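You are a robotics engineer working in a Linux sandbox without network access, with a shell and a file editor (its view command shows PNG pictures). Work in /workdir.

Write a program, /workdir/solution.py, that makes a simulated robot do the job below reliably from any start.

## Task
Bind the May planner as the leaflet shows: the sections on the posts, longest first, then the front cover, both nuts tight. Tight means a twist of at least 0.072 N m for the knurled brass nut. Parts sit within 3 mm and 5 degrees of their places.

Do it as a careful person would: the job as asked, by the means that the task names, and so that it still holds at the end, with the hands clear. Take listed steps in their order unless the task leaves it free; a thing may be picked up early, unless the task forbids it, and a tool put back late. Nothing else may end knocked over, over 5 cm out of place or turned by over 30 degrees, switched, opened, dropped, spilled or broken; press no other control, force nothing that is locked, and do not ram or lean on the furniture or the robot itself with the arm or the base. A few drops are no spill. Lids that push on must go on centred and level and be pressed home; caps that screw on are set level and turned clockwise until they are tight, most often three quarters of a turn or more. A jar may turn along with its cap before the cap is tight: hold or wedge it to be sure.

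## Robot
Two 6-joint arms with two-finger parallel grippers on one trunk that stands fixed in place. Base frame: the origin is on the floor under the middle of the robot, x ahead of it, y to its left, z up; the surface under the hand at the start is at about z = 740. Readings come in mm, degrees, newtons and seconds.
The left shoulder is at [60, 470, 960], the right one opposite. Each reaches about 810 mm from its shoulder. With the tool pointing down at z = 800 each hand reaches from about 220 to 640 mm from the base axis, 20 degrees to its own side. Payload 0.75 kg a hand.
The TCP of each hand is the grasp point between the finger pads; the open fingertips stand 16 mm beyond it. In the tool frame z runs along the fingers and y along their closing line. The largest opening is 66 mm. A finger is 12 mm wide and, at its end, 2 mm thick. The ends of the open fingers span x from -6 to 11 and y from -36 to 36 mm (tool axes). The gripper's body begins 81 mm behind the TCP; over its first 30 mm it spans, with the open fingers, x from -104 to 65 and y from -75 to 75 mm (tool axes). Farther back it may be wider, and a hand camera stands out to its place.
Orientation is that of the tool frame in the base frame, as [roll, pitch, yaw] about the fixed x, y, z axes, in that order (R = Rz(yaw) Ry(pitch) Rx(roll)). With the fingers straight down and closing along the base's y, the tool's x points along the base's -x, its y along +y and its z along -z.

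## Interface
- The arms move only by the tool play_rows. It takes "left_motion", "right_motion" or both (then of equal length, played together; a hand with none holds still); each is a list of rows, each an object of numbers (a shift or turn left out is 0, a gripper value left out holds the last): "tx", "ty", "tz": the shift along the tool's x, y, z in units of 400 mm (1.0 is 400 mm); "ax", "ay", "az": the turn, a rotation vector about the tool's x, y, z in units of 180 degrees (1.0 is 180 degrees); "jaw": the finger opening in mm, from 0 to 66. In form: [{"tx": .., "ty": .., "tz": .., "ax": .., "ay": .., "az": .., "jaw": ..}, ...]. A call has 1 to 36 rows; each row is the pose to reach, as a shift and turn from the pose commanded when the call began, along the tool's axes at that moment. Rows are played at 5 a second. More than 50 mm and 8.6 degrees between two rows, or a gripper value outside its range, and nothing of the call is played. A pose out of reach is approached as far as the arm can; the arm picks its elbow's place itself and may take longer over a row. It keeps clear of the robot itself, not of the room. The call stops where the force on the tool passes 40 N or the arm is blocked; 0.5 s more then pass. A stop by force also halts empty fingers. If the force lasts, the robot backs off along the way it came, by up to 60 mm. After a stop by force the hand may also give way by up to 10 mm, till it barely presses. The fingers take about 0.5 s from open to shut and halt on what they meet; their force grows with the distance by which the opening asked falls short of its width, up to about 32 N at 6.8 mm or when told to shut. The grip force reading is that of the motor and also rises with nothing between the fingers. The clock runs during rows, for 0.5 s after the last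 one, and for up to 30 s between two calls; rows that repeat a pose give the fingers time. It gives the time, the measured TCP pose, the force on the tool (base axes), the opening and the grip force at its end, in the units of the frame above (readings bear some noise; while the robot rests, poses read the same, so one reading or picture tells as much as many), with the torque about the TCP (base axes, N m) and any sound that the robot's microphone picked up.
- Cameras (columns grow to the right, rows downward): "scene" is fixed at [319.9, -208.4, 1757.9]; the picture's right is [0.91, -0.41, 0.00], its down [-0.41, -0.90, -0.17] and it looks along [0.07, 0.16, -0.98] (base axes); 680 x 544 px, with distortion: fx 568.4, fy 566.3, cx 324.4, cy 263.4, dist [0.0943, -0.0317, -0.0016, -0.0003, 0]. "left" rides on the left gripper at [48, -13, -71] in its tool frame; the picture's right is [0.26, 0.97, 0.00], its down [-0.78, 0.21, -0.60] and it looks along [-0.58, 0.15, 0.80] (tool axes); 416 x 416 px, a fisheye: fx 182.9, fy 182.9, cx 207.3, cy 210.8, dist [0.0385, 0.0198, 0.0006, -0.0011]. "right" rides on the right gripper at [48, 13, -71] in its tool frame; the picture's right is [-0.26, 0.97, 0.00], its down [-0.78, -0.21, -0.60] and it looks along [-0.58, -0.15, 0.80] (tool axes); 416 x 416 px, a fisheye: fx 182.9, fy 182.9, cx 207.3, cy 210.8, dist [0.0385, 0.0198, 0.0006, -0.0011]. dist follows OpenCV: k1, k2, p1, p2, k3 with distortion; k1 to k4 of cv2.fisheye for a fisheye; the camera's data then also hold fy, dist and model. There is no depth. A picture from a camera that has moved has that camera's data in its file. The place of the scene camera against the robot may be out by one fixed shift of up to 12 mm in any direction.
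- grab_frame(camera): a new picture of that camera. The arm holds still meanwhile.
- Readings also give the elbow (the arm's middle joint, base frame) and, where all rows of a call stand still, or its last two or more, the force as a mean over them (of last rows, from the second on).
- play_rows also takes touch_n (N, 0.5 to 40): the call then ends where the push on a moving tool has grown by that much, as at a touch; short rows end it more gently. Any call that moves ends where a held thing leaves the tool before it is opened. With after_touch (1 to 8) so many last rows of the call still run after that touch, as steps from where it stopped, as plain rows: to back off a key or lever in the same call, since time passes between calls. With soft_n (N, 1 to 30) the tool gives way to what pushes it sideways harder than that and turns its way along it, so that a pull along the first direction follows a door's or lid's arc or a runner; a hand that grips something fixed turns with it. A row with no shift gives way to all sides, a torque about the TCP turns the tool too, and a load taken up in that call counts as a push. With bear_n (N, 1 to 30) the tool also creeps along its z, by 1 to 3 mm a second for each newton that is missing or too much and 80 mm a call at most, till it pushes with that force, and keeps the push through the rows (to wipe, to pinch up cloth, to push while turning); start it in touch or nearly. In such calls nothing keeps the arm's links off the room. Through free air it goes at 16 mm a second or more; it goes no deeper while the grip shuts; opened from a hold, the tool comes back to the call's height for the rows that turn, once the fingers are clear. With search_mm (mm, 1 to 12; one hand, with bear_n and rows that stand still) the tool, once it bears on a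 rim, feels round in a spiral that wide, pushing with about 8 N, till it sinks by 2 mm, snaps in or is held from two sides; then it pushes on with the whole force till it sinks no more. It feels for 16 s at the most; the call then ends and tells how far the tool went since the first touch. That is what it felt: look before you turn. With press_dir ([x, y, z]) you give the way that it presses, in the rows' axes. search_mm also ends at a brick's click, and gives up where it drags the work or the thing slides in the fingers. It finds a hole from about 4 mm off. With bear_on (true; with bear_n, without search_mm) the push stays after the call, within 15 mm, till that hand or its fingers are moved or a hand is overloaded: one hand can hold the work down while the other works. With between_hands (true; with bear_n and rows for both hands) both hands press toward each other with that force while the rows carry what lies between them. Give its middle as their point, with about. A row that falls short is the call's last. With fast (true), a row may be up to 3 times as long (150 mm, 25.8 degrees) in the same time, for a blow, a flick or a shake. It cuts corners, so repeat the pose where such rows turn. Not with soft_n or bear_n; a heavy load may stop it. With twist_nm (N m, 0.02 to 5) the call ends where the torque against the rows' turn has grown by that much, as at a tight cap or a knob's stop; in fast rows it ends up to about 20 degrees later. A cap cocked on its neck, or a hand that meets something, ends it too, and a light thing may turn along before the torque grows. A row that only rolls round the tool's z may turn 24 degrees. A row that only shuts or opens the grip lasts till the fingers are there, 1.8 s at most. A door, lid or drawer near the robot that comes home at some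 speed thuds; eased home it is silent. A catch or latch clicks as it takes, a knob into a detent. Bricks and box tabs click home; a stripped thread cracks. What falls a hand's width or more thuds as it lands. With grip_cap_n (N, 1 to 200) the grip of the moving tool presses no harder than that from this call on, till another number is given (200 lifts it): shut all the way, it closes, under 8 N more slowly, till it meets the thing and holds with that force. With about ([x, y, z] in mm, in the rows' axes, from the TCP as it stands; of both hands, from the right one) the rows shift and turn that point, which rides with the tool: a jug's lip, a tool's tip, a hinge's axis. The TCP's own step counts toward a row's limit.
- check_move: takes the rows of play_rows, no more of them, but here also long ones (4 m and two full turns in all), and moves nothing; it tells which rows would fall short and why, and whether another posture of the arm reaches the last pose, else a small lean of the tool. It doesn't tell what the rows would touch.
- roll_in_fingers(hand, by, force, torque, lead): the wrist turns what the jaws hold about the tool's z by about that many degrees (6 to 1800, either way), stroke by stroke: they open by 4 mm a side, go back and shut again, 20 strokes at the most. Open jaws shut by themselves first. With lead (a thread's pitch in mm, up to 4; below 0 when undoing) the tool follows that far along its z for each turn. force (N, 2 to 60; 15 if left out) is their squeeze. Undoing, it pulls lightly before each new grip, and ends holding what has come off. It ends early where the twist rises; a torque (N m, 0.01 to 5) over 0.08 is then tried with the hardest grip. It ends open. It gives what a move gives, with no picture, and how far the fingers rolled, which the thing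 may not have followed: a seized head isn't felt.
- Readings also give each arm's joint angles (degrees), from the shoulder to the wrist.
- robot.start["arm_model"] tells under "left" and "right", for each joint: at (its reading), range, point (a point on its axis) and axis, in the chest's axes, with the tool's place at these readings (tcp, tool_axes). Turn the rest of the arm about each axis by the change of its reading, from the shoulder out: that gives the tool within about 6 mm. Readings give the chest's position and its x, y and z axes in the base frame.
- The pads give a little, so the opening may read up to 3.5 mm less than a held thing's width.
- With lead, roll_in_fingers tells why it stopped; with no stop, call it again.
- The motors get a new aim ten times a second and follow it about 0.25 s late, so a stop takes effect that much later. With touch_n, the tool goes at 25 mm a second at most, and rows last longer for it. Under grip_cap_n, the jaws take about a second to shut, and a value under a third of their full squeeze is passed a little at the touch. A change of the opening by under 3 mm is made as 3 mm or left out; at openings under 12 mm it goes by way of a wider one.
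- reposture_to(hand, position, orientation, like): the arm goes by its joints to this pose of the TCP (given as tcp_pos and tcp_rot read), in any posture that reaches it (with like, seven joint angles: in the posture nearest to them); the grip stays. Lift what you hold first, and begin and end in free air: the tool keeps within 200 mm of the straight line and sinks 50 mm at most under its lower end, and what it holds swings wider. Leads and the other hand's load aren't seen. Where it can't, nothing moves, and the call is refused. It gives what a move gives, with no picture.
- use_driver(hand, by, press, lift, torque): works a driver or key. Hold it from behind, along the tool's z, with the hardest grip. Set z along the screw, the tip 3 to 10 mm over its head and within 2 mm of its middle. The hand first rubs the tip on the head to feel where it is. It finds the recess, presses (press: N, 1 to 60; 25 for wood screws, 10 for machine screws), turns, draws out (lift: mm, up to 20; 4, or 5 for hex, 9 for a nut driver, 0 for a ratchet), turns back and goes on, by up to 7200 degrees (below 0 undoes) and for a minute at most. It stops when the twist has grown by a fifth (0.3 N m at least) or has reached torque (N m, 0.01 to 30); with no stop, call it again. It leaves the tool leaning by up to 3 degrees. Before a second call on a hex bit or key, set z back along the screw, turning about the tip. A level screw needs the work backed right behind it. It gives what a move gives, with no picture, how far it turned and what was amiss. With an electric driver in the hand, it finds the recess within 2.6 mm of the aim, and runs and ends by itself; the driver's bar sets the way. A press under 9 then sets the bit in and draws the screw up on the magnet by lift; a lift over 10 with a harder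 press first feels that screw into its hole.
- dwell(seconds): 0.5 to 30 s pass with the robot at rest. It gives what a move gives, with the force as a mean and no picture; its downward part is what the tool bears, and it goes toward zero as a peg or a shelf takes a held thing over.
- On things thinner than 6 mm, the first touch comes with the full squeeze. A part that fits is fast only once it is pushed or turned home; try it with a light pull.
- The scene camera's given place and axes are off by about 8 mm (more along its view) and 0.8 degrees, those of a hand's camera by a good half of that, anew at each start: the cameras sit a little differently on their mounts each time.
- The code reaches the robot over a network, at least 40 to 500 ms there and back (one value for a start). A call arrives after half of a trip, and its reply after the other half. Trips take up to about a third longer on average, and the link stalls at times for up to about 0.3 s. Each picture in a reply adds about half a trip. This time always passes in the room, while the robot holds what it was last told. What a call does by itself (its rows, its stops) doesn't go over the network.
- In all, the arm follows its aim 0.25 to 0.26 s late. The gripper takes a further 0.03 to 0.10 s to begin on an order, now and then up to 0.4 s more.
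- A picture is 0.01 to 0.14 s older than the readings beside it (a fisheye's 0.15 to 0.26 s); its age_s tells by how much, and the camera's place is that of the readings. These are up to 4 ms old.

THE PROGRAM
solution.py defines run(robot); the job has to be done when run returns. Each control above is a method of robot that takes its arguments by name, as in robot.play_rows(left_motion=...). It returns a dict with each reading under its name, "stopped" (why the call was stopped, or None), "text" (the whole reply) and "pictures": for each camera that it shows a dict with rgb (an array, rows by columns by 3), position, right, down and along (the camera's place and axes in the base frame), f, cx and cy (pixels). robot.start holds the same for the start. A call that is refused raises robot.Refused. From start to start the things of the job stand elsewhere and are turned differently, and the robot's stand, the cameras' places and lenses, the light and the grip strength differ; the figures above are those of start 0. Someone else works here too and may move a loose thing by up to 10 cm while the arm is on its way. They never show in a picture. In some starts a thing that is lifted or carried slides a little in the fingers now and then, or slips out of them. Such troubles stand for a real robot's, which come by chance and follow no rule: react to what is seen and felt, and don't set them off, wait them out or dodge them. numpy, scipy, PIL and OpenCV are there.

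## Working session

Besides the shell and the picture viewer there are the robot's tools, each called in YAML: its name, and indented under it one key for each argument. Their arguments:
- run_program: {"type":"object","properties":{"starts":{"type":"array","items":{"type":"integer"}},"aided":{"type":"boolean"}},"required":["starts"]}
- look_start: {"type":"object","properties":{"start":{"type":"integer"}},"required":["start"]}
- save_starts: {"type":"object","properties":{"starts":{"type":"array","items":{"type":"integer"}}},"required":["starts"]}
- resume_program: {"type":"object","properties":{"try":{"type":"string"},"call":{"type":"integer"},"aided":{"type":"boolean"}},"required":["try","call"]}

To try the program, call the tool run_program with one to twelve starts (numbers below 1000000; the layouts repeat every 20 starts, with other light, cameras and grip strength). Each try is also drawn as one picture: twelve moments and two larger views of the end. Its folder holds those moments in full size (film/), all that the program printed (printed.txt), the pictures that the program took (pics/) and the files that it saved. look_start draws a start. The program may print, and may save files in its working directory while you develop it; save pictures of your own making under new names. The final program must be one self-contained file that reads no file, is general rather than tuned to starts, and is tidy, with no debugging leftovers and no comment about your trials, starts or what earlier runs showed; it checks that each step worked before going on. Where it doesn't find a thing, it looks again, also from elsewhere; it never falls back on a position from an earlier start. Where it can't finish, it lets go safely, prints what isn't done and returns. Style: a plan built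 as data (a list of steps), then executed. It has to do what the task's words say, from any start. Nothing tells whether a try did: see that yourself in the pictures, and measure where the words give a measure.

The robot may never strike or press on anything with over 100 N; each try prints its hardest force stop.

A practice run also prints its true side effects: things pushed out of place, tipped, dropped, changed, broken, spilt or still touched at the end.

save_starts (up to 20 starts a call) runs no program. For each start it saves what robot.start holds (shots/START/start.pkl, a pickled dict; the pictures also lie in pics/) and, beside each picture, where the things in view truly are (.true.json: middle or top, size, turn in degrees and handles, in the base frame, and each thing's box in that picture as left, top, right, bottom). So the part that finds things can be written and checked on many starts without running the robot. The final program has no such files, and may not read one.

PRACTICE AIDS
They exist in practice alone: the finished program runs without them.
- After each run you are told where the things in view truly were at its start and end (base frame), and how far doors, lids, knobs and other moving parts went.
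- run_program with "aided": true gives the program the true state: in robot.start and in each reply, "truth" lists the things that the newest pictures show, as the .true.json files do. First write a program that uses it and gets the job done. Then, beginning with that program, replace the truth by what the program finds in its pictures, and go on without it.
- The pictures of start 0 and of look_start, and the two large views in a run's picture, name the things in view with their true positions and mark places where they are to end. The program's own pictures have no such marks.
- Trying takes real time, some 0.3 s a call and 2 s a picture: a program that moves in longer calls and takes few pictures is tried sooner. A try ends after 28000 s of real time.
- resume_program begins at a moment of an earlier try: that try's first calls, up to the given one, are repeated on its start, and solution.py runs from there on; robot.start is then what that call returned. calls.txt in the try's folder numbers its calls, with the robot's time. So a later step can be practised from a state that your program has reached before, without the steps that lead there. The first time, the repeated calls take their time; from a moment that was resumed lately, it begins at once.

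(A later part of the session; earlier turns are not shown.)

```bash
cd /workdir; cat src/50_parts.py
```

```text
# ---------------------------------------------------------------- the planner's parts

class Leaf:
    """A section or the cover; T is its pose on the board where that is known."""

    width = LEAF_WIDTH

    def __init__(self, name, length, thickness):
        self.name, self.length, self.thickness = name, length, thickness
        self.T = None
        half = LEAF_WIDTH / 2
        self.outline = Edges.rectangle(-half, half, -length, 0, wall=thickness, step=2.5)
        self.edges = sum((Edges.circle((*hole, 0), HOLE_RADIUS, -1, thickness) for hole in HOLES), self.outline)
        self.edges.channel = "wood" if name == COVER else "light"
        self.middle = (0, -min(length, 130) / 2, 0)

    def solid(self, T):
        return Box((-LEAF_WIDTH / 2, -self.length, -self.thickness), (LEAF_WIDTH / 2, 0, 0), T)


def board_colour(view):
    _, rgb, free = view.top_down(view.board, (-155, -360), (155, 360), 0, 5)
    rgb = rgb[free & (rgb.max(-1) > 40)]
    return np.median(rgb[greenness(rgb) >= np.percentile(greenness(rgb), 55)], 0)


def dark_dots(view, z):
    """The places on a level over the board that look like punched holes."""
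    points, rgb, free = view.top_down(view.board, (-270, -480), (270, 480), z)
    value = cv2.GaussianBlur(rgb.max(-1) * free, (0, 0), 1.2)
    ring = cv2.circle(np.zeros((13, 13), np.uint8), (6, 6), 6, 1)
    depth = free * (cv2.erode(value, ring) - value) / (cv2.erode(value, ring) + 20)
    peak = (depth > 0.12) & (value <= cv2.erode(value, np.ones((7, 7))))
    return points[peak][np.argsort(-depth[peak])[:60]]


def leaf_name(view, T):
    """Which leaf has its punched end at T (camera frame), or None.

    The cover is tan; a section is white up to a tab, whose place and hue tell which it is.
    """
    points, rgb, free = view.top_down(T, (-24, -210), (24, -20), 0)
    page = free & (points[..., 1] > -95)
    if page.sum() < 500:
        return None
    face = np.median(rgb[page], 0)
    if yellowness(face) - yellowness(board_colour(view)) > 0.12:
        return COVER
    tint = rgb / (face + 1)
    tint = free[..., None] * (tint / (tint.mean(-1, keepdims=True) + 0.01) - 1)
    tint = np.median(tint, 0)[::-1][75:]
    strength = np.linalg.norm(tint, axis=-1)
    starts = np.flatnonzero(np.minimum(strength[:-8], np.minimum(strength[3:-5], strength[6:-2])) > 0.075)
    if len(starts):
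        red, green, blue = colour = tint[starts[0] + 3:starts[0] + 8].mean(0)
        start = 96 + starts[0] + np.argmax(strength[starts[0]:] > 0.5 * np.linalg.norm(colour))
        hue = np.degrees(np.arctan2(np.sqrt(3) * (green - blue), 2 * red - green - blue))
        TRACE("tab", start + TAB, hue)
        for name, length, _, own_hue in LEAVES[:-1]:
            if abs(start + TAB - length) < 7 and abs(wrap(hue - own_hue)) < 25:
                return name
    return None


def leaf_guesses(view, z):
    """Poses at which a dark dot is one of a leaf's holes and its outline shows round it."""
    half, run = LEAF_WIDTH / 2, np.linspace(0, 1, 12)
    rim = np.array([[(-half, -8 - 95 * t, 0) for t in run], [(half, -8 - 95 * t, 0) for t in run],
                    [(40 * t - 20, 0, 0) for t in run]])
    inward = 4 * np.array([X, -X, -Y])[:, None]
    turns = [pose(turn=angle * Z) @ pose(-np.r_[hole, 0]) for angle in range(0, 360, 3) for hole in HOLES]
    probes = np.array([apply(T, [rim + inward, rim - inward]) for T in turns])
    guesses = []
    for dot in dark_dots(view, z):
        uv = view.pixels(apply(view.board, probes + dot))
        rgb, free = view.sample(view.rgb, uv), view.sample(view.free, uv).all(1)
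        step = np.linalg.norm(rgb[:, 0] - rgb[:, 1], axis=-1) / (np.linalg.norm(rgb, axis=-1).max(1) + 30)
        sides = np.where(free, np.minimum(step / 0.25, 1), 0.6).mean(-1)
        score = (sides.min(-1) + sides.mean(-1)) / 2
        if score.max() > 0.65:
            guesses.append((score.max(), pose(dot) @ turns[score.argmax()]))
    return [T for _, T in sorted(guesses, key=lambda guess: -guess[0])]


def find_leaves(view):
    """The poses on the board of those leaves that the picture shows, by name."""
    found, head = {}, Leaf("", 300, 4).edges
    head = head[head.point[:, 1] > -108]
    for T in leaf_guesses(view, LEAF_REST + 2):
        if any(np.linalg.norm(apply(inv(T) @ other, (0, -50, 0)) - (0, -50, 0)) < 12 for other in found.values()):
            continue
        fit = view.fit(view.board @ T, head, spread(3, 3, 4, 1, 1, 3), (6, 4, 3, 2), pivot=(0, -50, 0))
        if 0.5 < fit.share < 0.85:
            askew = view.fit_wide(fit.T, head, spread(3, 3, 8, 6, 8, 2), pivot=(0, -50, 0), tries=30)
            fit = askew if askew.share > fit.share + 0.1 else fit
        name = leaf_name(view, fit.T) if fit.used > 45 and fit.share > 0.65 else None
        TRACE("head", fit, inv(view.board) @ fit.T, name)
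        if name:
            found.setdefault(name, inv(view.board) @ fit.T)
    return found


class Nut:
    """A cap nut; its frame lies in the middle of its closed top."""

    name, width = "nut", 2 * NUT_RADIUS

    @staticmethod
    def solid(T):
        return Box((-NUT_RADIUS, -NUT_RADIUS, -NUT_HEIGHT), (NUT_RADIUS, NUT_RADIUS, 0), T)

    @staticmethod
    def outline(T):
        """Its silhouette when it is at T in a camera's frame."""
        eye = inv(T)[:3, 3]
        top, foot = (Edges.circle((0, 0, z), NUT_RIM, 1, count=36) for z in (0, -NUT_HEIGHT))
        facing = ((eye - top.point) * top.bright).sum(1) < 0
        edges = top[~facing] + foot[facing]
        edges.channel = "brass"
        return edges


def find_nuts(view, solids):
    """The poses on the board of the loose nuts that the picture shows standing."""
    points, rgb, free = view.top_down(view.board, (-200, -400), (200, 400), NUT_HEIGHT / 2)
    free &= view.visible(apply(view.board, points), [solid.moved(view.board) for solid in solids], 4)
    brass = free * (cv2.GaussianBlur(yellowness(rgb), (0, 0), 1) - yellowness(board_colour(view)))
    core = cv2.GaussianBlur(cv2.erode(brass, cv2.getStructuringElement(cv2.MORPH_ELLIPSE, (11, 11))), (0, 0), 2)
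    ring = cv2.circle(np.zeros((37, 37), np.float32), (18, 18), 17, 1, 2)
    plain = cv2.filter2D((brass < 0.12).astype(np.float32), -1, ring / ring.sum())
    peak = (core > 0.15) & (plain > 0.6) & (core >= cv2.dilate(core, np.ones((15, 15))))
    found = []
    for point in points[peak][np.argsort(-core[peak])[:8]]:
        guess = view.board @ pose(point + NUT_HEIGHT / 2 * Z)
        edges = Nut.outline(guess)
        guess = view.best_shift(guess, edges, lattice((5, 1), (5, 1), (0, 1)))
        fit = view.fit(guess, edges, spread(2, 2, 1, 0.1, 0.1, 0.1), (3, 2, 2), noise=0.45)
        T = inv(view.board) @ fit.T
        TRACE("nut?", point, T[:3, 3], fit.used, fit.seen, fit.rms, core[tuple((point[:2] + (200, 400)).astype(int))])
        if fit.used >= 28 and all(np.linalg.norm((T - other)[:3, 3]) > NUT_RADIUS for other in found):
            found.append(T)
    return found


def cover_colour(view):
    _, rgb, free = view.top_down(view.board, (CRADLE_X - 24, 0), (CRADLE_X + 10, 95), STACK_TOP, 3)
    expect(free.any(), "the cover isn't to be seen")
    return np.median(rgb[free], 0)


def bears_nut(view, post):
    """Whether the picture shows brass all round the tip of this post."""
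    uv = view.pixels(apply(view.board, Edges.circle(post, NUT_RIM - 1.5, 1, count=24).point))
    brass = np.percentile(yellowness(view.sample(view.rgb, uv)), 70) - yellowness(cover_colour(view))
    TRACE("bears", brass)
    return brass > 0.09
```

```bash
cd /workdir; cat src/60_job.py
```

```text
# ---------------------------------------------------------------- the job

def hand(arm, point, lean, at=(0, 0, 0), roll=0):
    """The tool leaning to its own side, with its point 'at' on the given point; unrolled, it closes along x."""
    s, c = np.sin(np.radians(lean)), np.cos(np.radians(lean))
    T = frame(point, (0, -arm.sign * c, s), -arm.sign * X, (0, -arm.sign * s, -c))
    return T @ pose(turn=roll * Z) @ pose(-np.asarray(at, float))


def upright(point):
    """The tool pointing straight down and closing along y."""
    return pose(point, 180 * Y)


class Job:
    """The steps of the job. Poses are in the board's frame."""

    def __init__(self, robot):
        self.robot = robot
        self.arms = self.left, self.right = Arm(robot, "left"), Arm(robot, "right")
        self.board = Board(self.arms)
        self.leaves = {name: Leaf(name, length, thickness) for name, length, thickness, _ in LEAVES}
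        self.stack, self.turned = [], {}
        self.home = None

    # -- moving

    def where(self, arm):
        return self.board.true_of(arm, arm.read)

    def go(self, arm, *poses, **options):
        drive({arm: [self.board.read_of(arm, T) for T in poses]}, **options)

    def go_both(self, place, **options):
        drive({arm: [self.board.read_of(arm, place(arm))] for arm in self.arms}, **options)

    def rise(self, arm, height):
        """Lift the tool straight up to a height over the board."""
        T = self.where(arm)
        if T[2, 3] < height - 3:
            self.go(arm, raised(T, min(14, height - T[2, 3])), pace=NEAR_PACE, free=False)
            self.go(arm, raised(T, height - T[2, 3]), pace=CARRY_PACE)

    def travel(self, arm, T, **options):
        """Go to T over the top of everything on the board."""
        expect(arm.reaches(self.board.read_of(arm, T)), "a place is out of the arm's reach")
        self.rise(arm, CARRY_HEIGHT)
        self.go(arm, raised(T, max(0, CARRY_HEIGHT - T[2, 3])), T, pace=CARRY_PACE, **options)

    def carry(self, arm, T):
        """Bring a load to T from beside the cradle, so that it hangs over the posts no longer than it must."""
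        here = self.where(arm)
        lane = [pose((LANE - T[0, 3], y - T[1, 3], here[2, 3] - T[2, 3])) @ T for y in (here[1, 3], T[1, 3])]
        self.go(arm, *lane, T, pace=CARRY_PACE)

    def withdraw(self, arm):
        """Let go and take the hand back over its own end of the board."""
        arm.grip(min(OPEN, arm.jaw + 25))
        arm.load = None
        self.rise(arm, CARRY_HEIGHT)
        if arm.sign * arm.rolled > 0:
            arm.roll_to(-60 * arm.sign)
        self.travel(arm, self.survey_pose(arm), jaw=OPEN)

    def lower(self, arm, goal, point, gate=0.0, within=0.45, span=0):
        """Let the tool down to the goal step by step, keeping its point over its place there.

        The last 'gate' mm are begun only once all within 'span' of the point is in line.
        It ends early where the tool meets something, and returns how far short that is.
        """
        target, waits, lag = apply(goal, point), 0, 0
        for _ in range(60):
            now = self.where(arm)
            miss, yaw = apply(now, point) - target, heading(now @ inv(goal))
            TRACE("lower", arm, miss, yaw, arm.push, lag)
            if miss[2] < 0.4 or arm.push > 3 * TOUCH or (arm.push > TOUCH and lag > 2):
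                break
            room, gain = miss[2] - gate, 1.0
            if room > 0.6:
                down, gain = min(room, 3.5), 1.0 if gate else 0.5
            elif room < -1.5:
                down, gain = min(miss[2], 1.5), 0.5
            elif np.linalg.norm(miss[:2]) + span * abs(np.radians(yaw)) < within or waits > 7:
                down = min(miss[2], 1.5)
            else:
                down, waits = 0, waits + 1
            before = arm.read[2, 3]
            arm.nudge(apply(arm.read, point), self.board.T[:3, :3] @ np.r_[-gain * miss[:2], -down], -gain * yaw)
            lag = max(0, 0.8 * lag + down - (before - arm.read[2, 3]))
        return miss[2]

    # -- looking

    def solids(self):
        return ([leaf.solid(leaf.T) for leaf in self.leaves.values() if leaf.T is not None]
                + [Nut.solid(pose((*POSTS[number, :2], STACK_TOP + NUT_HEIGHT))) for number in self.turned])

    def survey_pose(self, arm):
        out, height, lean = SURVEY
        return hand(arm, (0, arm.sign * out, height), lean)

    def note_leaves(self, view):
        """Note the loose leaves that a picture shows."""
        for name, T in find_leaves(view).items():
            if self.leaves[name] not in self.stack:
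                self.leaves[name].T = T

    def look(self, arm):
        view = self.board.glance(arm)
        self.board.track(arm, view, self.solids())
        return view

    def sight_board(self):
        """Find the board and the loose leaves on it."""
        views = self.board.find(self.solids())
        for view in views or ():
            self.note_leaves(view)
        return views is not None

    def survey(self, shift=np.eye(4)):
        """Find the board anew from over both its ends; shift is how it should have moved."""
        for lift in (0, 40, 80):
            self.go_both(lambda arm: shift @ raised(self.survey_pose(arm), lift), jaw=OPEN)
            if self.sight_board():
                return
        raise Setback("the binding board can't be made out")

    # -- the board

    def find_board(self):
        out, height, lean = SURVEY
        for x, lift in ((470, 30), (400, 80), (520, 80)):
            for arm in self.arms:
                arm.jump(hand(arm, (x, arm.sign * out - 30, TABLE_HEIGHT + height + lift), lean))
            if self.sight_board():
                return
        raise Setback("the binding board isn't to be seen")

    def calibrate_cameras(self):
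        """Find where each camera sits on its hand, from its fingers' outline over the bare table."""
        waiting = list(self.arms)
        for x, out in ((0, 90), (60, 110), (-60, 70)):
            fits = {arm: Fit(inv(arm.given_mount), spread(5, 5, 6, 0.35, 0.35, 0.35), 0, 0, 0) for arm in waiting}
            for jaw in (OPEN, 44):
                self.go_both(lambda arm: hand(arm, (x, arm.sign * (BOARD_SIZE[1] / 2 + out), 80), 0), jaw=jaw)
                for arm, fit in fits.items():
                    view, edges = arm.picture(), finger_edges(arm.jaw)
                    view.free = view.lens
                    T = fit.T if fit.used else view.best_shift(fit.T, edges[::2], lattice((16, 2), (16, 2), (20, 2)))
                    fits[arm] = view.fit(T, edges, fit.cov, (5, 3, 2, 2))
            for arm, fit in fits.items():
                TRACE("mount", arm, fit)
                if fit.share > 0.8 and fit.rms < 0.3:
                    arm.mount = inv(fit.T)
                    waiting.remove(arm)
            if not waiting:
                self.survey()
                self.home = self.board.T
                return
        raise Setback("a hand's camera can't be calibrated")

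    def slide_board(self, place):
        """Take the board between both hands by its ends and slide it over the table."""
        goal = self.home if place is None else pose((*place, self.board.T[2, 3]))
        for _ in range(3):
            self.carry_board(goal)
            self.survey(inv(self.board.T) @ goal)
            miss = six(inv(goal) @ self.board.T)
            if np.linalg.norm(miss[:2]) < (25 if place is None else 14) and abs(miss[5]) < 3:
                return
        raise Setback("the board won't slide to its place")

    def carry_board(self, goal):
        """Press the pad of each hand's outer finger on an end of the board and take it along."""
        start, table = self.board.T, -BOARD_SIZE[2]

        def pad(arm, gap, z):
            tip = FINGER_TIP + arm.sign * OPEN / 2 * Y
            return hand(arm, (0, arm.sign * (BOARD_SIZE[1] / 2 + gap), z), SLIDE_LEAN, tip, 90 * arm.sign)

        self.go_both(lambda arm: pad(arm, 14, 60), jaw=OPEN)
        self.go_both(lambda arm: pad(arm, 14, table + 16), pace=NEAR_PACE)
        self.go_both(lambda arm: pad(arm, 14, table + 6), pace=3)
        floor = dict.fromkeys(self.arms, table + 6)
        for _ in range(6):
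            if all(arm.force[2] > TOUCH for arm in self.arms):
                break
            for arm in self.arms:
                floor[arm] -= 2 * (arm.force[2] <= TOUCH)
            self.go_both(lambda arm: pad(arm, 14, floor[arm]), pace=2, free=False)
            TRACE("slide", self)
        self.go_both(lambda arm: pad(arm, -SLIDE_SQUEEZE, floor[arm] + 3), pace=4, free=False)
        TRACE("slide", self)
        grip = {arm: inv(start) @ arm.read for arm in self.arms}
        lead = {arm: (arm.goal - arm.read)[:3, 3] for arm in self.arms}
        count = int(np.ceil(np.linalg.norm(goal[:2, 3] - start[:2, 3]) / 20))
        for k in range(count + 1):
            T = between(start, goal, min(1, (k + 1) / count))
            drive({arm: [pose(lead[arm]) @ T @ grip[arm]] for arm in self.arms}, pace=4, free=False)
            miss = {arm: (T @ grip[arm] - arm.read)[:3, 3] for arm in self.arms}
            TRACE("slide", self, miss)
            for arm in self.arms:
                along = np.mean([m[1] for m in miss.values()])
                lead[arm] += 0.7 * np.clip((miss[arm][0], along, miss[arm][2] + arm.force[2] / 8), -8, 8)
        drive({arm: [pose(10 * arm.sign * goal[:3, 1] + 2 * Z) @ arm.read] for arm in self.arms}, pace=4, free=False)
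        TRACE("slide", self)
        drive({arm: [raised(arm.goal, 70)] for arm in self.arms}, pace=CARRY_PACE)

    # -- the leaves

    def seat(self, leaf):
        """The leaf's pose on top of the stack."""
        top = CRADLE_TOP + sum(other.thickness for other in self.stack) + leaf.thickness
        return pose((CRADLE_X, BACK_BOARD_LENGTH / 2, top))

    @staticmethod
    def hover(leaf, gap):
        """The leaf's pose with its underside this far over the posts."""
        return pose((CRADLE_X, BACK_BOARD_LENGTH / 2, POST_TOP + gap + leaf.thickness))

    def hanging(self, leaf):
        """The leaf's pose if it is caught on the posts' steps and droops on its other side."""
        gap = STACK_TOP + leaf.thickness - self.seat(leaf)[2, 3]
        droop = min(MOST_DROOP, np.degrees(gap / (LEAF_WIDTH / 2 + BETWEEN_HOLES[0])))
        return raised(self.seat(leaf), gap) @ pose(BETWEEN_HOLES, -droop * Y) @ pose(-BETWEEN_HOLES)

    @staticmethod
    def grasp(arm, leaf):
        """The tool's pose in the leaf's frame."""
        return hand(arm, (0, -LEAF_GRIP, -leaf.thickness - TIP_BELOW), LEAF_LEAN, FINGER_TIP)

    def sight_posts(self, arm):
        """With no leaf in the way, learn which readings put the hand over the posts."""
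        leaf = self.leaves[COVER]
        for gap in (60, 8):
            self.go(arm, self.hover(leaf, gap) @ self.grasp(arm, leaf), pace=CARRY_PACE)
            expect(self.board.track(arm, self.board.glance(arm), self.solids()), "the cradle isn't to be seen")
        arm.knows_posts = True

    def search_leaf(self, leaf):
        """Look for a leaf from over all parts of the board."""
        for x, out, height in SEARCH:
            for arm in self.arms:
                if leaf.T is None:
                    self.travel(arm, hand(arm, (x, arm.sign * out, height), SURVEY[2]), jaw=OPEN)
                    self.note_leaves(self.look(arm))
                    self.travel(arm, self.survey_pose(arm))
        expect(leaf.T is not None, f"the {leaf.name} isn't to be seen")

    def bind(self, name):
        leaf = self.leaves[name]
        self.search_leaf(leaf)
        arms = self.arms if apply(leaf.T, leaf.middle)[1] > 40 else self.arms[::-1]
        arm = max(arms, key=lambda arm: arm.reaches(self.board.read_of(arm, leaf.T @ self.grasp(arm, leaf))))
        if not arm.knows_posts:
            self.sight_posts(arm)
        self.pick_leaf(arm, leaf)
        self.thread_leaf(arm, leaf)
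        self.release_leaf(arm, leaf)
        self.travel(arm, self.survey_pose(arm))

    def pick_leaf(self, arm, leaf):
        grasp, T, leaf.T = self.grasp(arm, leaf), leaf.T, None
        self.travel(arm, raised(T @ grasp, 65), jaw=OPEN)
        for height, doubt in ((24, spread(6, 6, 5, 3, 4, 3)), (8, spread(2, 2, 1.5, 1, 1, 1))):
            view = self.board.glance(arm)
            fit = view.fit_wide(view.board @ T, leaf.edges, doubt, pivot=leaf.middle)
            TRACE("leaf", arm, view, fit, leaf.edges, (), view.board @ T)
            expect(fit.used > 60 and fit.share > 0.7 and leaf_name(view, fit.T) in (leaf.name, None),
                   f"the {leaf.name} isn't where it was")
            T = inv(view.board) @ fit.T
            self.go(arm, raised(T @ grasp, height), pace=NEAR_PACE)
        self.lower(arm, T @ grasp, FINGER_TIP, gate=5, within=1.5)
        arm.grip(LEAF_WIDTH - 10, grip_cap_n=LEAF_FORCE)
        expect(abs(arm.jaw - LEAF_WIDTH) < 3.5, f"the fingers missed the {leaf.name}")
        arm.load, arm.held, arm.source = leaf, inv(self.where(arm)) @ T, T
        TRACE("grip", arm, arm.held)
        self.rise(arm, CARRY_HEIGHT)

    def watch_leaf(self, arm, leaf):
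        """Measure how the leaf sits in the fingers, and where they are; returns the leaf's pose."""
        expect(abs(arm.jaw - LEAF_WIDTH) < 3.5, f"the {leaf.name} slipped out")
        view, guess = self.board.glance(arm), inv(arm.mount) @ arm.held
        for doubt in (spread(1, 2, 1.5, 2, 1, 1), spread(2, 8, 3, 8, 3, 3)):
            fit = view.fit_wide(guess, leaf.edges, doubt, pivot=(0, -LEAF_GRIP, 0))
            TRACE("held", arm, view, fit, leaf.edges, (), guess)
            if fit.used > 50 and fit.share > 0.55:
                arm.held = arm.mount @ fit.T
                self.board.track(arm, view, self.solids(), [leaf.solid(arm.held)])
                return self.where(arm) @ arm.held
        raise Setback(f"the {leaf.name} can't be made out in the fingers")

    def thread_leaf(self, arm, leaf):
        """Bring the leaf's holes over the tips of the posts and on to their shanks."""
        self.carry(arm, self.hover(leaf, 28) @ inv(arm.held))
        self.watch_leaf(arm, leaf)
        for _ in range(3):
            self.go(arm, self.hover(leaf, 22) @ inv(arm.held), self.hover(leaf, 9) @ inv(arm.held), pace=3)
            if tilt(self.watch_leaf(arm, leaf)) < 2.5:
                self.lower(arm, self.hover(leaf, -4) @ inv(arm.held), apply(arm.held, BETWEEN_HOLES), 5.5, span=37)
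                if self.ease_leaf(arm, leaf):
                    return
            self.rise(arm, CARRY_HEIGHT)
        raise Setback(f"the {leaf.name} won't go on the posts")

    def ease_leaf(self, arm, leaf):
        """Wiggle the leaf under a light push past the step below the posts' tips; tells whether it went.

        The cover's seat lies too close under the step to tell the two apart, so it gets all wiggles.
        """
        for size in WIGGLES:
            T = self.watch_leaf(arm, leaf)
            miss = apply(T, [(*hole, -leaf.thickness) for hole in HOLES]) - POSTS
            height = POST_TOP + miss[:, 2].max()
            TRACE("holes", miss, arm.push)
            if height > POST_TOP - 1 and size > WIGGLES[1] or abs(miss[:, :2]).max() > HOLE_RADIUS:
                return False
            if height < STACK_TOP - 1:
                return True
            shift = np.r_[-0.5 * miss[:, :2].mean(0), -3.5 * (arm.push < TOUCH and tilt(T) < 3.5)]
            arm.nudge(apply(arm.read @ arm.held, BETWEEN_HOLES), self.board.T[:3, :3] @ shift, -0.5 * heading(T), size)
        return leaf.name == COVER and height < STACK_TOP + 3

    def release_leaf(self, arm, leaf):
        """Run the leaf down the posts, let it go and see that it lies on the stack."""
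        seat, held, point = self.seat(leaf), arm.held, apply(arm.held, BETWEEN_HOLES)
        fingers = max(0, 1.5 - apply(inv(held), FINGER_TIP)[2] - leaf.thickness)
        for size in WIGGLES:
            if self.lower(arm, raised(seat, fingers + 0.5) @ inv(held), point) < 3:
                break
            arm.nudge(apply(arm.read, point), np.zeros(3), 0, size)
        else:
            raise Setback(f"the {leaf.name} jams on the posts")
        arm.grip(OPEN)
        arm.load = None
        self.go(arm, self.hover(leaf, 9) @ inv(held), pace=NEAR_PACE)
        view, hanging = self.board.glance(arm), self.hanging(leaf)
        self.board.track(arm, view, self.solids() + [leaf.solid(seat), leaf.solid(hanging)])
        fit = max((view.fit(view.board @ T, leaf.edges, doubt, (4, 3, 2), pivot=leaf.middle)
                   for T, doubt in ((seat, spread(1, 1, 1.5, 1, 1, 1)), (hanging, spread(1, 1, 3, 2, 4, 1)))),
                  key=lambda fit: fit.used)
        TRACE("seated", arm, view, fit, leaf.edges, (), view.board @ seat)
        leaf.T = inv(view.board) @ fit.T
        miss = apply(leaf.T, leaf.middle) - apply(seat, leaf.middle)
        expect(fit.share > 0.5 and abs(miss).max() < 5 and tilt(leaf.T) < (2.8 if leaf.name == COVER else 4.5),
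               f"the {leaf.name} doesn't lie on the stack")
        self.stack.append(leaf)

    # -- the nuts

    def search_nut(self, arm):
        """The pose of a loose nut."""
        for x, y in NUT_SEARCH:
            over = upright((x, y, 125))
            if arm.reaches(self.board.read_of(arm, over)):
                self.travel(arm, over, jaw=NUT_OPENING)
                found = find_nuts(self.look(arm), self.solids())
                if found:
                    return max(found, key=lambda T: T[1, 3])
        raise Setback("no loose nut is to be seen")

    def fit_nut(self, arm, view, guess, doubt):
        """The nut's pose in the camera's frame."""
        edges = Nut.outline(guess)
        reach = 2 * np.sqrt(doubt[0, 0])
        start = view.best_shift(guess, edges, lattice((reach, 0.5), (reach, 0.5), (0, 1)))
        fit = view.fit(start, edges, doubt, (3, 2, 2), noise=0.6)
        TRACE("nutfit", arm, view, fit, edges, (), guess)
        expect(fit.used >= 10 and fit.share > 0.6, "the nut isn't where it was")
        return fit.T

    def pick_nut(self, arm):
        """Take a nut with the fingertips down on the board, which tells how deep it sits in them."""
        T, held = self.search_nut(arm), pose(NUT_AXIS - NUT_HEIGHT * Z, 180 * Y)
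        self.travel(arm, raised(T @ inv(held), 45))
        for doubt, height in ((4, 22), (2, 16)):
            view = self.board.glance(arm)
            T = inv(view.board) @ self.fit_nut(arm, view, view.board @ T, spread(doubt, doubt, 1, 0.1, 0.1, 0.1))
            T = pose(T[:3, 3])
            self.go(arm, raised(T @ inv(held), height), pace=NEAR_PACE)
        short = self.lower(arm, raised(T @ inv(held), -7), held[:3, 3], gate=13, within=0.7)
        TRACE("short", short)
        expect(abs(short - 7) < 6, "the fingers didn't reach the board beside the nut")
        arm.grip(NUT_RADIUS, grip_cap_n=NUT_FORCE)
        expect(abs(arm.jaw - Nut.width) < 3, "the fingers missed the nut")
        arm.load, arm.held, arm.source = Nut, held, self.where(arm) @ held
        self.watch_nut(arm, self.board.glance(arm))
        self.rise(arm, CARRY_HEIGHT)

    def watch_nut(self, arm, view):
        """Measure how the nut sits in the fingers; returns how far it has moved in them."""
        expect(abs(arm.jaw - Nut.width) < 3, "the nut slipped out")
        view.free, before = view.lens, arm.held
        arm.held = arm.mount @ self.fit_nut(arm, view, inv(arm.mount) @ before, spread(1.5, 0.2, 0.2, 0.1, 0.1, 0.1))
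        TRACE("in hand", arm.held[:3, 3])
        return np.linalg.norm((arm.held - before)[:3, 3])

    def set_nut(self, arm, post):
        """Set the nut over the post's tip, which it takes in by a good millimetre."""
        def over(gap):
            return pose(post + (gap + NUT_HEIGHT) * Z) @ inv(arm.held)

        self.carry(arm, over(30))
        for _ in range(2):
            expect(self.watch_nut(arm, self.look(arm)) < 1.2, "the nut has shifted in the fingers")
            self.go(arm, over(10), pace=3)
            self.look(arm)
            foot = apply(arm.held, -NUT_HEIGHT * Z)
            met = sunk = 8 - self.lower(arm, over(-8), foot, gate=9.5)
            if -1.5 < met < 1.4:
                arm.nudge(apply(arm.read, foot), np.zeros(3), 0, WIGGLES[0])
                sunk = post[2] - apply(self.where(arm), foot)[2]
            TRACE("set", met, sunk)
            if max(sunk - 0.7, sunk - met - 0.9) > 0 and sunk < 5:
                arm.load = None
                return
            self.rise(arm, over(30)[2, 3])
        raise Setback("the nut won't go on the post")

    def meet_nut(self, arm, number, place):
        """Bring the open fingers round the nut whose axis is there, with their tips clear of the cover."""
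        height, nudges = TURNING_HEIGHT + PITCH * max(0, THREAD_TURN - self.turned[number]) / 360, 0
        for _ in range(30):
            miss = apply(self.where(arm), ROLL_AXIS) - (*place[:2], height)
            TRACE("  centre", miss.round(1), arm.force)
            expect(np.linalg.norm(miss[:2]) < 9 and arm.push < 3 * TOUCH, "the fingers don't get round the nut")
            if abs(miss[2]) > 2.5:
                arm.heave(-3 * np.sign(miss[2]))
            elif np.linalg.norm(miss[:2]) > 1.4 and nudges < 4:
                arm.nudge(apply(arm.read, ROLL_AXIS), self.board.T[:3, :3] @ np.r_[-0.7 * miss[:2], 0], 0)
                nudges += 1
            else:
                return
        raise Setback("the fingers don't settle round the nut")

    def reach_for_nut(self, arm, number):
        """Come down on a nut that was left on its post."""
        post = POSTS[number]
        for height, pace in ((65, CARRY_PACE), (40, NEAR_PACE)):
            self.go(arm, upright(post + height * Z), pace=pace, jaw=NUT_OPENING)
            view = self.board.glance(arm)
            expect(self.board.track(arm, view, self.solids()), "the board isn't where it was")
        if not bears_nut(view, post):
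            del self.turned[number]
            raise Setback("the nut has come off its post")
        arm.roll_to(-STROKE / 2)
        now = self.where(arm)
        self.lower(arm, pose((*post[:2], TURNING_HEIGHT + 2) - apply(now, ROLL_AXIS)) @ now, ROLL_AXIS, 11, 1.5)
        self.meet_nut(arm, number, post)

    def roll_back(self, arm, number, axis=ROLL_AXIS):
        """Let go of the nut on its post and make ready for the next stroke."""
        place = apply(self.where(arm), axis)
        TRACE("stroke", self.turned[number], arm.jaw, arm.twist, arm.force, place, np.degrees(self.where(arm)[:2, 2]))
        arm.bear(-BEARING_FORCE)
        arm.grip(NUT_OPENING)
        arm.roll_to(-STROKE / 2)
        self.meet_nut(arm, number, place)

    @staticmethod
    def grip_nut(arm, force):
        """Grip the nut and bear down on it, lest the light planner ride up out of its shallow cradle."""
        arm.grip(0, grip_cap_n=force)
        expect(abs(arm.jaw - Nut.width) < 3, "the fingers missed the nut on its post")
        arm.bear(BEARING_FORCE)

    def tighten_nut(self, arm):
        """Make a stroke in small steps with the hardest grip; tells whether the nut got tight.

        It is tight once it takes ample twist, over the joint's own friction, or enough
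        twist while it stands still, so that its corners force the fingers apart.
        """
        idle, twists, jaws = [], [], []
        for _ in range(7):
            arm.roll(1.5, rest=2)
            idle.append(arm.twist)
        self.grip_nut(arm, HARDEST_GRIP)
        while arm.rolled < STROKE / 2:
            arm.roll(3.5, rest=2)
            twists.append(arm.twist - np.mean(idle[1:]))
            jaws.append(arm.jaw)
            twist = sum(twists[-4:]) / 4
            if twist >= AMPLE_TWIST or twist >= SLIP_TWIST and arm.jaw > min(jaws) + 0.6:
                TRACE("tight", np.round(idle, 2), np.round(twists, 2), jaws, apply(self.where(arm), ROLL_AXIS), arm.force)
                return True
        TRACE("loose", np.round(idle, 2), np.round(twists, 2), jaws)
        return False

    def fasten(self, number):
        arm = self.left
        if number in self.turned:
            self.reach_for_nut(arm, number)
        else:
            self.pick_nut(arm)
            self.set_nut(arm, POSTS[number])
            self.turned[number] = STROKE / 2 - arm.rolled
            arm.bear(BEARING_FORCE / 2)
            arm.roll_to(STROKE / 2)
            self.roll_back(arm, number, arm.held[:3, 3])
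        while self.turned[number] < THREAD_TURN:
            self.grip_nut(arm, NUT_FORCE)
            arm.roll_to(STROKE / 2)
            self.turned[number] += STROKE
            self.roll_back(arm, number)
        while not self.tighten_nut(arm):
            self.turned[number] += STROKE
            expect(self.turned[number] < MOST_TURN, "the nut doesn't get tight")
            self.roll_back(arm, number)
        arm.bear(-BEARING_FORCE)
        self.withdraw(arm)

    # -- after a setback

    def recover(self):
        """Put down what a hand still holds and take both hands out of the way."""
        for arm in self.arms:
            arm.goal = arm.read
            if arm.load and abs(arm.jaw - arm.load.width) < 3.5:
                down = arm.source @ inv(arm.held)
                self.travel(arm, raised(down, 12))
                self.lower(arm, down, FINGER_TIP)
            if arm.anchor:
                self.withdraw(arm)
        if self.home is not None:
            self.survey()
```

```bash
cd /workdir; cat src/90_run.py src/30_arm.py src/10_geom.py
```

```text
PLAN = [
    ("find the binding board", Job.find_board),
    ("calibrate the cameras", Job.calibrate_cameras),
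    ("bring the board within both hands' reach", Job.slide_board, LEAF_STATION),
    *[(f"put the {name} on the posts", Job.bind, name) for name, *_ in LEAVES],
    ("bring the posts within upright reach", Job.slide_board, NUT_STATION),
    ("screw the first nut tight", Job.fasten, 0),
    ("screw the second nut tight", Job.fasten, 1),
    ("slide the board back to its place", Job.slide_board, None),
]


def attempt(robot, step, *arguments):
    """Try a step once; returns what went wrong, or None."""
    try:
        step(*arguments)
    except (Setback, robot.Refused) as setback:
        TRACE("SETBACK", setback)
        return str(setback)
    return None


def run(robot):
    job = Job(robot)
    for done, (title, step, *arguments) in enumerate(PLAN):
        TRACE("step", title)
        for _ in range(ATTEMPTS):
            fault = attempt(robot, step, job, *arguments)
            if fault is None:
                break
            print(f"Trying to {title}: {fault}")
            attempt(robot, job.recover)
        else:
            print("Not done:", "; ".join(entry[0] for entry in PLAN[done:]))
            return
    print("The planner is bound.")


# ---------------------------------------------------------------- arms

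class Setback(Exception):
    """Something went wrong that another attempt may put right."""


def expect(holds, otherwise):
    if not holds:
        raise Setback(otherwise)


class Chain:
    """An arm's kinematics, in the frame of its readings."""

    def __init__(self, start, side):
        model = start["arm_model"][side]
        chest = frame(start["chest position"], *start["chest axes"])
        self.rest = np.radians(model["at"])[JOINTS]
        self.limits = np.radians(model["range"])[JOINTS]
        self.points = apply(chest, model["point"])[JOINTS]
        self.axes = unit(np.array(model["axis"])[JOINTS] @ chest[:3, :3].T)
        self.tool = chest @ frame(model["tcp"], *model["tool_axes"])
        self.shoulder = self.points[1]
        self.spin = np.sign(self.axes[5] @ self.tool[:3, 2])

    def forward(self, q):
        """The tool's pose at these joint angles, and the Jacobian there."""
        turns = Rotation.from_rotvec(self.axes * (q - self.rest)[:, None]).as_matrix()
        T, axes, points = np.eye(4), [], []
        for axis, point, turn in zip(self.axes, self.points, turns):
            axes.append(T[:3, :3] @ axis)
            points.append(apply(T, point))
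            link = np.eye(4)
            link[:3, :3], link[:3, 3] = turn, point - turn @ point
            T = T @ link
        T = T @ self.tool
        return T, np.vstack([np.cross(axes, T[:3, 3] - np.array(points)).T, np.array(axes).T])

    def solve(self, goal, q):
        """The joint angles nearest to q that reach the goal, or come closest to it."""
        weight = np.array([1, 1, 1, 200, 200, 200])
        for _ in range(40):
            T, J = self.forward(q)
            miss = np.r_[goal[:3, 3] - T[:3, 3], np.radians(turn_of(goal @ inv(T)))] * weight
            J = J * weight[:, None]
            step = np.linalg.solve(J.T @ J + 25 * np.eye(6), J.T @ miss)
            q = np.clip(q + step * min(1, 0.3 / max(abs(step).max(), 1e-9)), *self.limits.T)
            if abs(step).max() < 2e-5:
                break
        return q


class Arm:
    """One arm with its camera.

    The joints are soft and stick, so each aim leads the wanted pose by the sag that was last
    seen and by the friction in the direction of travel. The readings are off from the truth
    in a smooth way, so each picture of the board leaves an anchor that ties them to it.
    """

    def __init__(self, robot, side):
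        self.robot, self.side = robot, side
        self.sign = 1 if side == "left" else -1
        self.chain = Chain(robot.start, side)
        self.note(robot.start)
        self.aim = self.goal = self.read
        self.sag, self.slack, self.unloaded = -SAG, np.zeros(6), self.force[2]
        self.given_mount = inv(self.read) @ View(robot.start["pictures"][side]).read
        self.mount = self.given_mount
        self.anchor, self.anchors, self.knows_posts = None, [], False
        self.load = self.held = self.source = None

    def note(self, reply):
        self.read = pose(reply[self.side + "_tcp_pos"])
        self.read[:3, :3] = Rotation.from_euler("xyz", reply[self.side + "_tcp_rot"], degrees=True).as_matrix()
        self.q = self.chain.solve(self.read, np.radians(reply[self.side + "_joint angles"])[JOINTS])
        self.jaw = reply[self.side + "_gripper_width"]
        self.force = np.array(reply[self.side + "_force"])
        self.twist = -self.read[:3, 2] @ reply[self.side + "_wrist_torque"]

    @property
    def push(self):
        return self.force[2] - self.unloaded

    @property
    def rolled(self):
        """How far the last joint is turned clockwise from the middle of its range."""
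        return self.chain.spin * np.degrees(self.q[5])

    def aims(self, path):
        """The poses to command so that the readings follow the path."""
        q, aims = self.chain.solve(self.goal, self.q), []
        for T in path:
            ahead = self.chain.solve(T, q)
            self.slack = np.clip(self.slack + 6 * (ahead - q), -FRICTION, FRICTION)
            aims.append(self.chain.forward(ahead + self.sag + self.slack)[0])
            q = ahead
        self.goal = path[-1]
        return aims

    def learn_sag(self):
        lead = self.chain.solve(self.aim, self.q) - self.q - self.slack
        self.sag, self.goal, self.unloaded = np.clip(lead, -MOST_SAG, MOST_SAG), self.read, self.force[2]

    def halt(self):
        """After a stop the robot holds the tool where it is, and takes that as the aim."""
        self.aim, self.goal, self.sag = self.read, self.read, -self.slack

    def reaches(self, goal):
        miss = six(inv(goal) @ self.chain.forward(self.chain.solve(goal, self.q))[0])
        return np.linalg.norm(miss[:3]) < 3 and np.linalg.norm(miss[3:]) < 2

    def swing(self, point, shift, turn):
        """The turn about the wrist that shifts a point sideways and turns it about the vertical."""
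        (x, y, z), spin = point - apply(self.read, -WRIST * Z), np.radians(turn)
        wrist = apply(self.aim, -WRIST * Z)
        return pose(wrist, np.degrees([(spin * x - shift[1]) / z, (spin * y + shift[0]) / z, spin])) @ pose(-wrist)

    def nudge(self, point, shift, turn, wiggle=0):
        """Shift a point that rides with the tool a little, and turn it about the vertical.

        All but the way down is left to the wrist, whose joints stick far less than the others.
        With wiggle, the point weaves by that many mm to all sides on its way.
        """
        swing = self.swing(point, shift, turn)
        aim = raised(swing @ self.aim, min(0, shift[2] - (apply(swing, point) - point)[2]))
        lead = six(inv(self.read) @ aim)
        expect(np.linalg.norm(lead[:3]) < 40 and np.linalg.norm(lead[3:]) < 9, "the arm doesn't follow")
        count, aims = 24 if wiggle else 1 + int(np.linalg.norm(shift) / FINE_PACE), []
        for share in np.arange(1, count + 1) / count:
            x, y, yaw = wiggle * np.array([1, 0.7, 0.15]) * np.sin(np.pi * share * np.array([8, 3, 5]))
            aims.append(self.swing(point, (x, y), yaw) @ between(self.aim, aim, share))
        play({self: aims + [aim]})
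        self.goal = self.read

    def heave(self, height):
        """Raise the aim by the shoulder alone."""
        q = self.chain.solve(self.aim, self.q)
        q[1] += height / self.chain.forward(q)[1][2, 1]
        play({self: [self.chain.forward(q)[0]] * 2})
        self.goal = self.read

    def bear(self, force):
        """Bear down that much harder on what the fingers hold."""
        q = self.chain.solve(self.aim, self.q) - force * self.chain.forward(self.q)[1][2] / JOINT_STIFFNESS
        play({self: [between(self.aim, self.chain.forward(q)[0], share) for share in (0.5, 1)]})
        self.goal = self.read

    def grip(self, jaw, **options):
        play({self: [self.aim] * 6}, jaw, **options)
        self.goal = self.read

    def roll(self, turn, rest=1):
        """Roll the tool clockwise, by its last joint alone."""
        count = max(1, int(np.ceil(abs(turn) / ROW_ROLL)))
        aims = [self.aim @ pose(turn=turn * (k + 1) / count * Z) for k in range(count)]
        play({self: aims + aims[-1:] * rest})
        self.goal = self.read

    def roll_to(self, angle):
        self.roll(angle - self.rolled)

    def jump(self, goal):
        """Go through free air by the joints; this also makes the aim known again."""
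        q = self.chain.solve(goal, self.q)
        like = np.insert(np.degrees(q), 2, 0.0)
        aim = self.chain.forward(q - SAG)[0]
        self.note(self.robot.reposture_to(
            hand=self.side, position=aim[:3, 3].tolist(), like=like.tolist(),
            orientation=Rotation.from_matrix(aim[:3, :3]).as_euler("xyz", degrees=True).tolist()))
        self.aim, self.goal, self.sag, self.slack = aim, self.read, -SAG, np.zeros(6)

    def picture(self):
        view = View(self.robot.grab_frame(camera=self.side)["pictures"][self.side])
        view.mask_hand(inv(self.mount), self.jaw)
        self.read = view.read @ inv(self.given_mount)
        return view

    def plane(self, T):
        """The turn of the arm's own vertical plane when the tool is at T."""
        out = apply(T, -WRIST * Z) - self.chain.shoulder
        return pose(turn=np.degrees(np.arctan2(out[1], out[0])) * Z)[:3, :3]


def drive(routes, pace=FREE_PACE, jaw=None, free=True):
    """Take arms together through waypoints (poses as read); pace is in mm a row.

    A free move touches nothing, so it comes to rest and shows how far the arm sags.
    """
    paths = {arm: [] for arm in routes}
    corners = {arm: [arm.goal] + list(route) for arm, route in routes.items()}
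    for k in range(len(next(iter(routes.values())))):
        legs = np.array([six(inv(c[k]) @ c[k + 1]) for c in corners.values()])
        count = int(np.ceil(max(np.linalg.norm(legs[:, :3], axis=1).max() / pace,
                                np.linalg.norm(legs[:, 3:], axis=1).max() / ROW_TURN, 1)))
        for arm, c in corners.items():
            paths[arm] += [between(c[k], c[k + 1], (i + 1) / count) for i in range(count)]
    play({arm: arm.aims(path + path[-1:] * REST_ROWS * free) for arm, path in paths.items()}, jaw)
    if free:
        for arm in routes:
            arm.learn_sag()


def play(aims, jaw=None, **options):
    """Command each arm's poses, one a row."""
    robot = next(iter(aims)).robot
    for first in range(0, len(next(iter(aims.values()))), MOST_ROWS):
        parts = {arm: poses[first:first + MOST_ROWS] for arm, poses in aims.items()}
        reply = robot.play_rows(**options, **{arm.side + "_motion": [row(inv(arm.aim) @ T, jaw) for T in part]
                                              for arm, part in parts.items()})
        for arm, part in parts.items():
            arm.aim = part[-1]
            arm.note(reply)
            if reply["stopped"]:
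                arm.halt()
        if reply["stopped"]:
            raise Setback(reply["stopped"])


def row(step, jaw):
    values = np.r_[step[:3, 3] / 400, turn_of(step) / 180]
    entry = dict(zip(("tx", "ty", "tz", "ax", "ay", "az"), values.tolist()))
    return entry if jaw is None else dict(entry, jaw=float(jaw))


# ---------------------------------------------------------------- geometry

X, Y, Z = np.eye(3)


def unit(v):
    return v / np.maximum(np.linalg.norm(v, axis=-1, keepdims=True), 1e-12)


def pose(shift=(0, 0, 0), turn=(0, 0, 0)):
    """A 4 x 4 pose from a shift and a rotation vector in degrees."""
    T = np.eye(4)
    T[:3, :3] = Rotation.from_rotvec(np.asarray(turn, float), degrees=True).as_matrix()
    T[:3, 3] = shift
    return T


def frame(origin, x, y, z):
    """The pose nearest to the given origin and axes."""
    u, _, vt = np.linalg.svd(np.column_stack([x, y, z]))
    T = pose(origin)
    T[:3, :3] = u @ vt
    return T


def inv(T):
    I = np.eye(4)
    I[:3, :3] = T[:3, :3].T
    I[:3, 3] = -T[:3, :3].T @ T[:3, 3]
    return I


def apply(T, points):
    return np.asarray(points, float) @ T[:3, :3].T + T[:3, 3]


def raised(T, height):
    return pose(height * Z) @ T


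def turn_of(T):
    return Rotation.from_matrix(T[:3, :3]).as_rotvec(degrees=True)


def six(T):
    """Shift and rotation vector of a pose as one vector."""
    return np.r_[T[:3, 3], turn_of(T)]


def between(A, B, share):
    T = A @ pose(turn=share * turn_of(inv(A) @ B))
    T[:3, 3] = A[:3, 3] + share * (B[:3, 3] - A[:3, 3])
    return T


def heading(T):
    return np.degrees(np.arctan2(T[1, 0] - T[0, 1], T[0, 0] + T[1, 1]))


def tilt(T):
    return np.degrees(np.arccos(np.clip(abs(T[2, 2]), 0, 1)))


def wrap(angle, period=360.0):
    return (angle + period / 2) % period - period / 2


def spread(*sigmas):
    """A covariance from standard deviations."""
    return np.diag(np.square(np.array(sigmas, float)))


def lattice(*spans):
    """All shifts on a grid; each span is (half width, step) along one axis."""
    return np.stack(np.meshgrid(*[np.arange(-half, half + 0.01, step) for half, step in spans]), -1).reshape(-1, 3)
```

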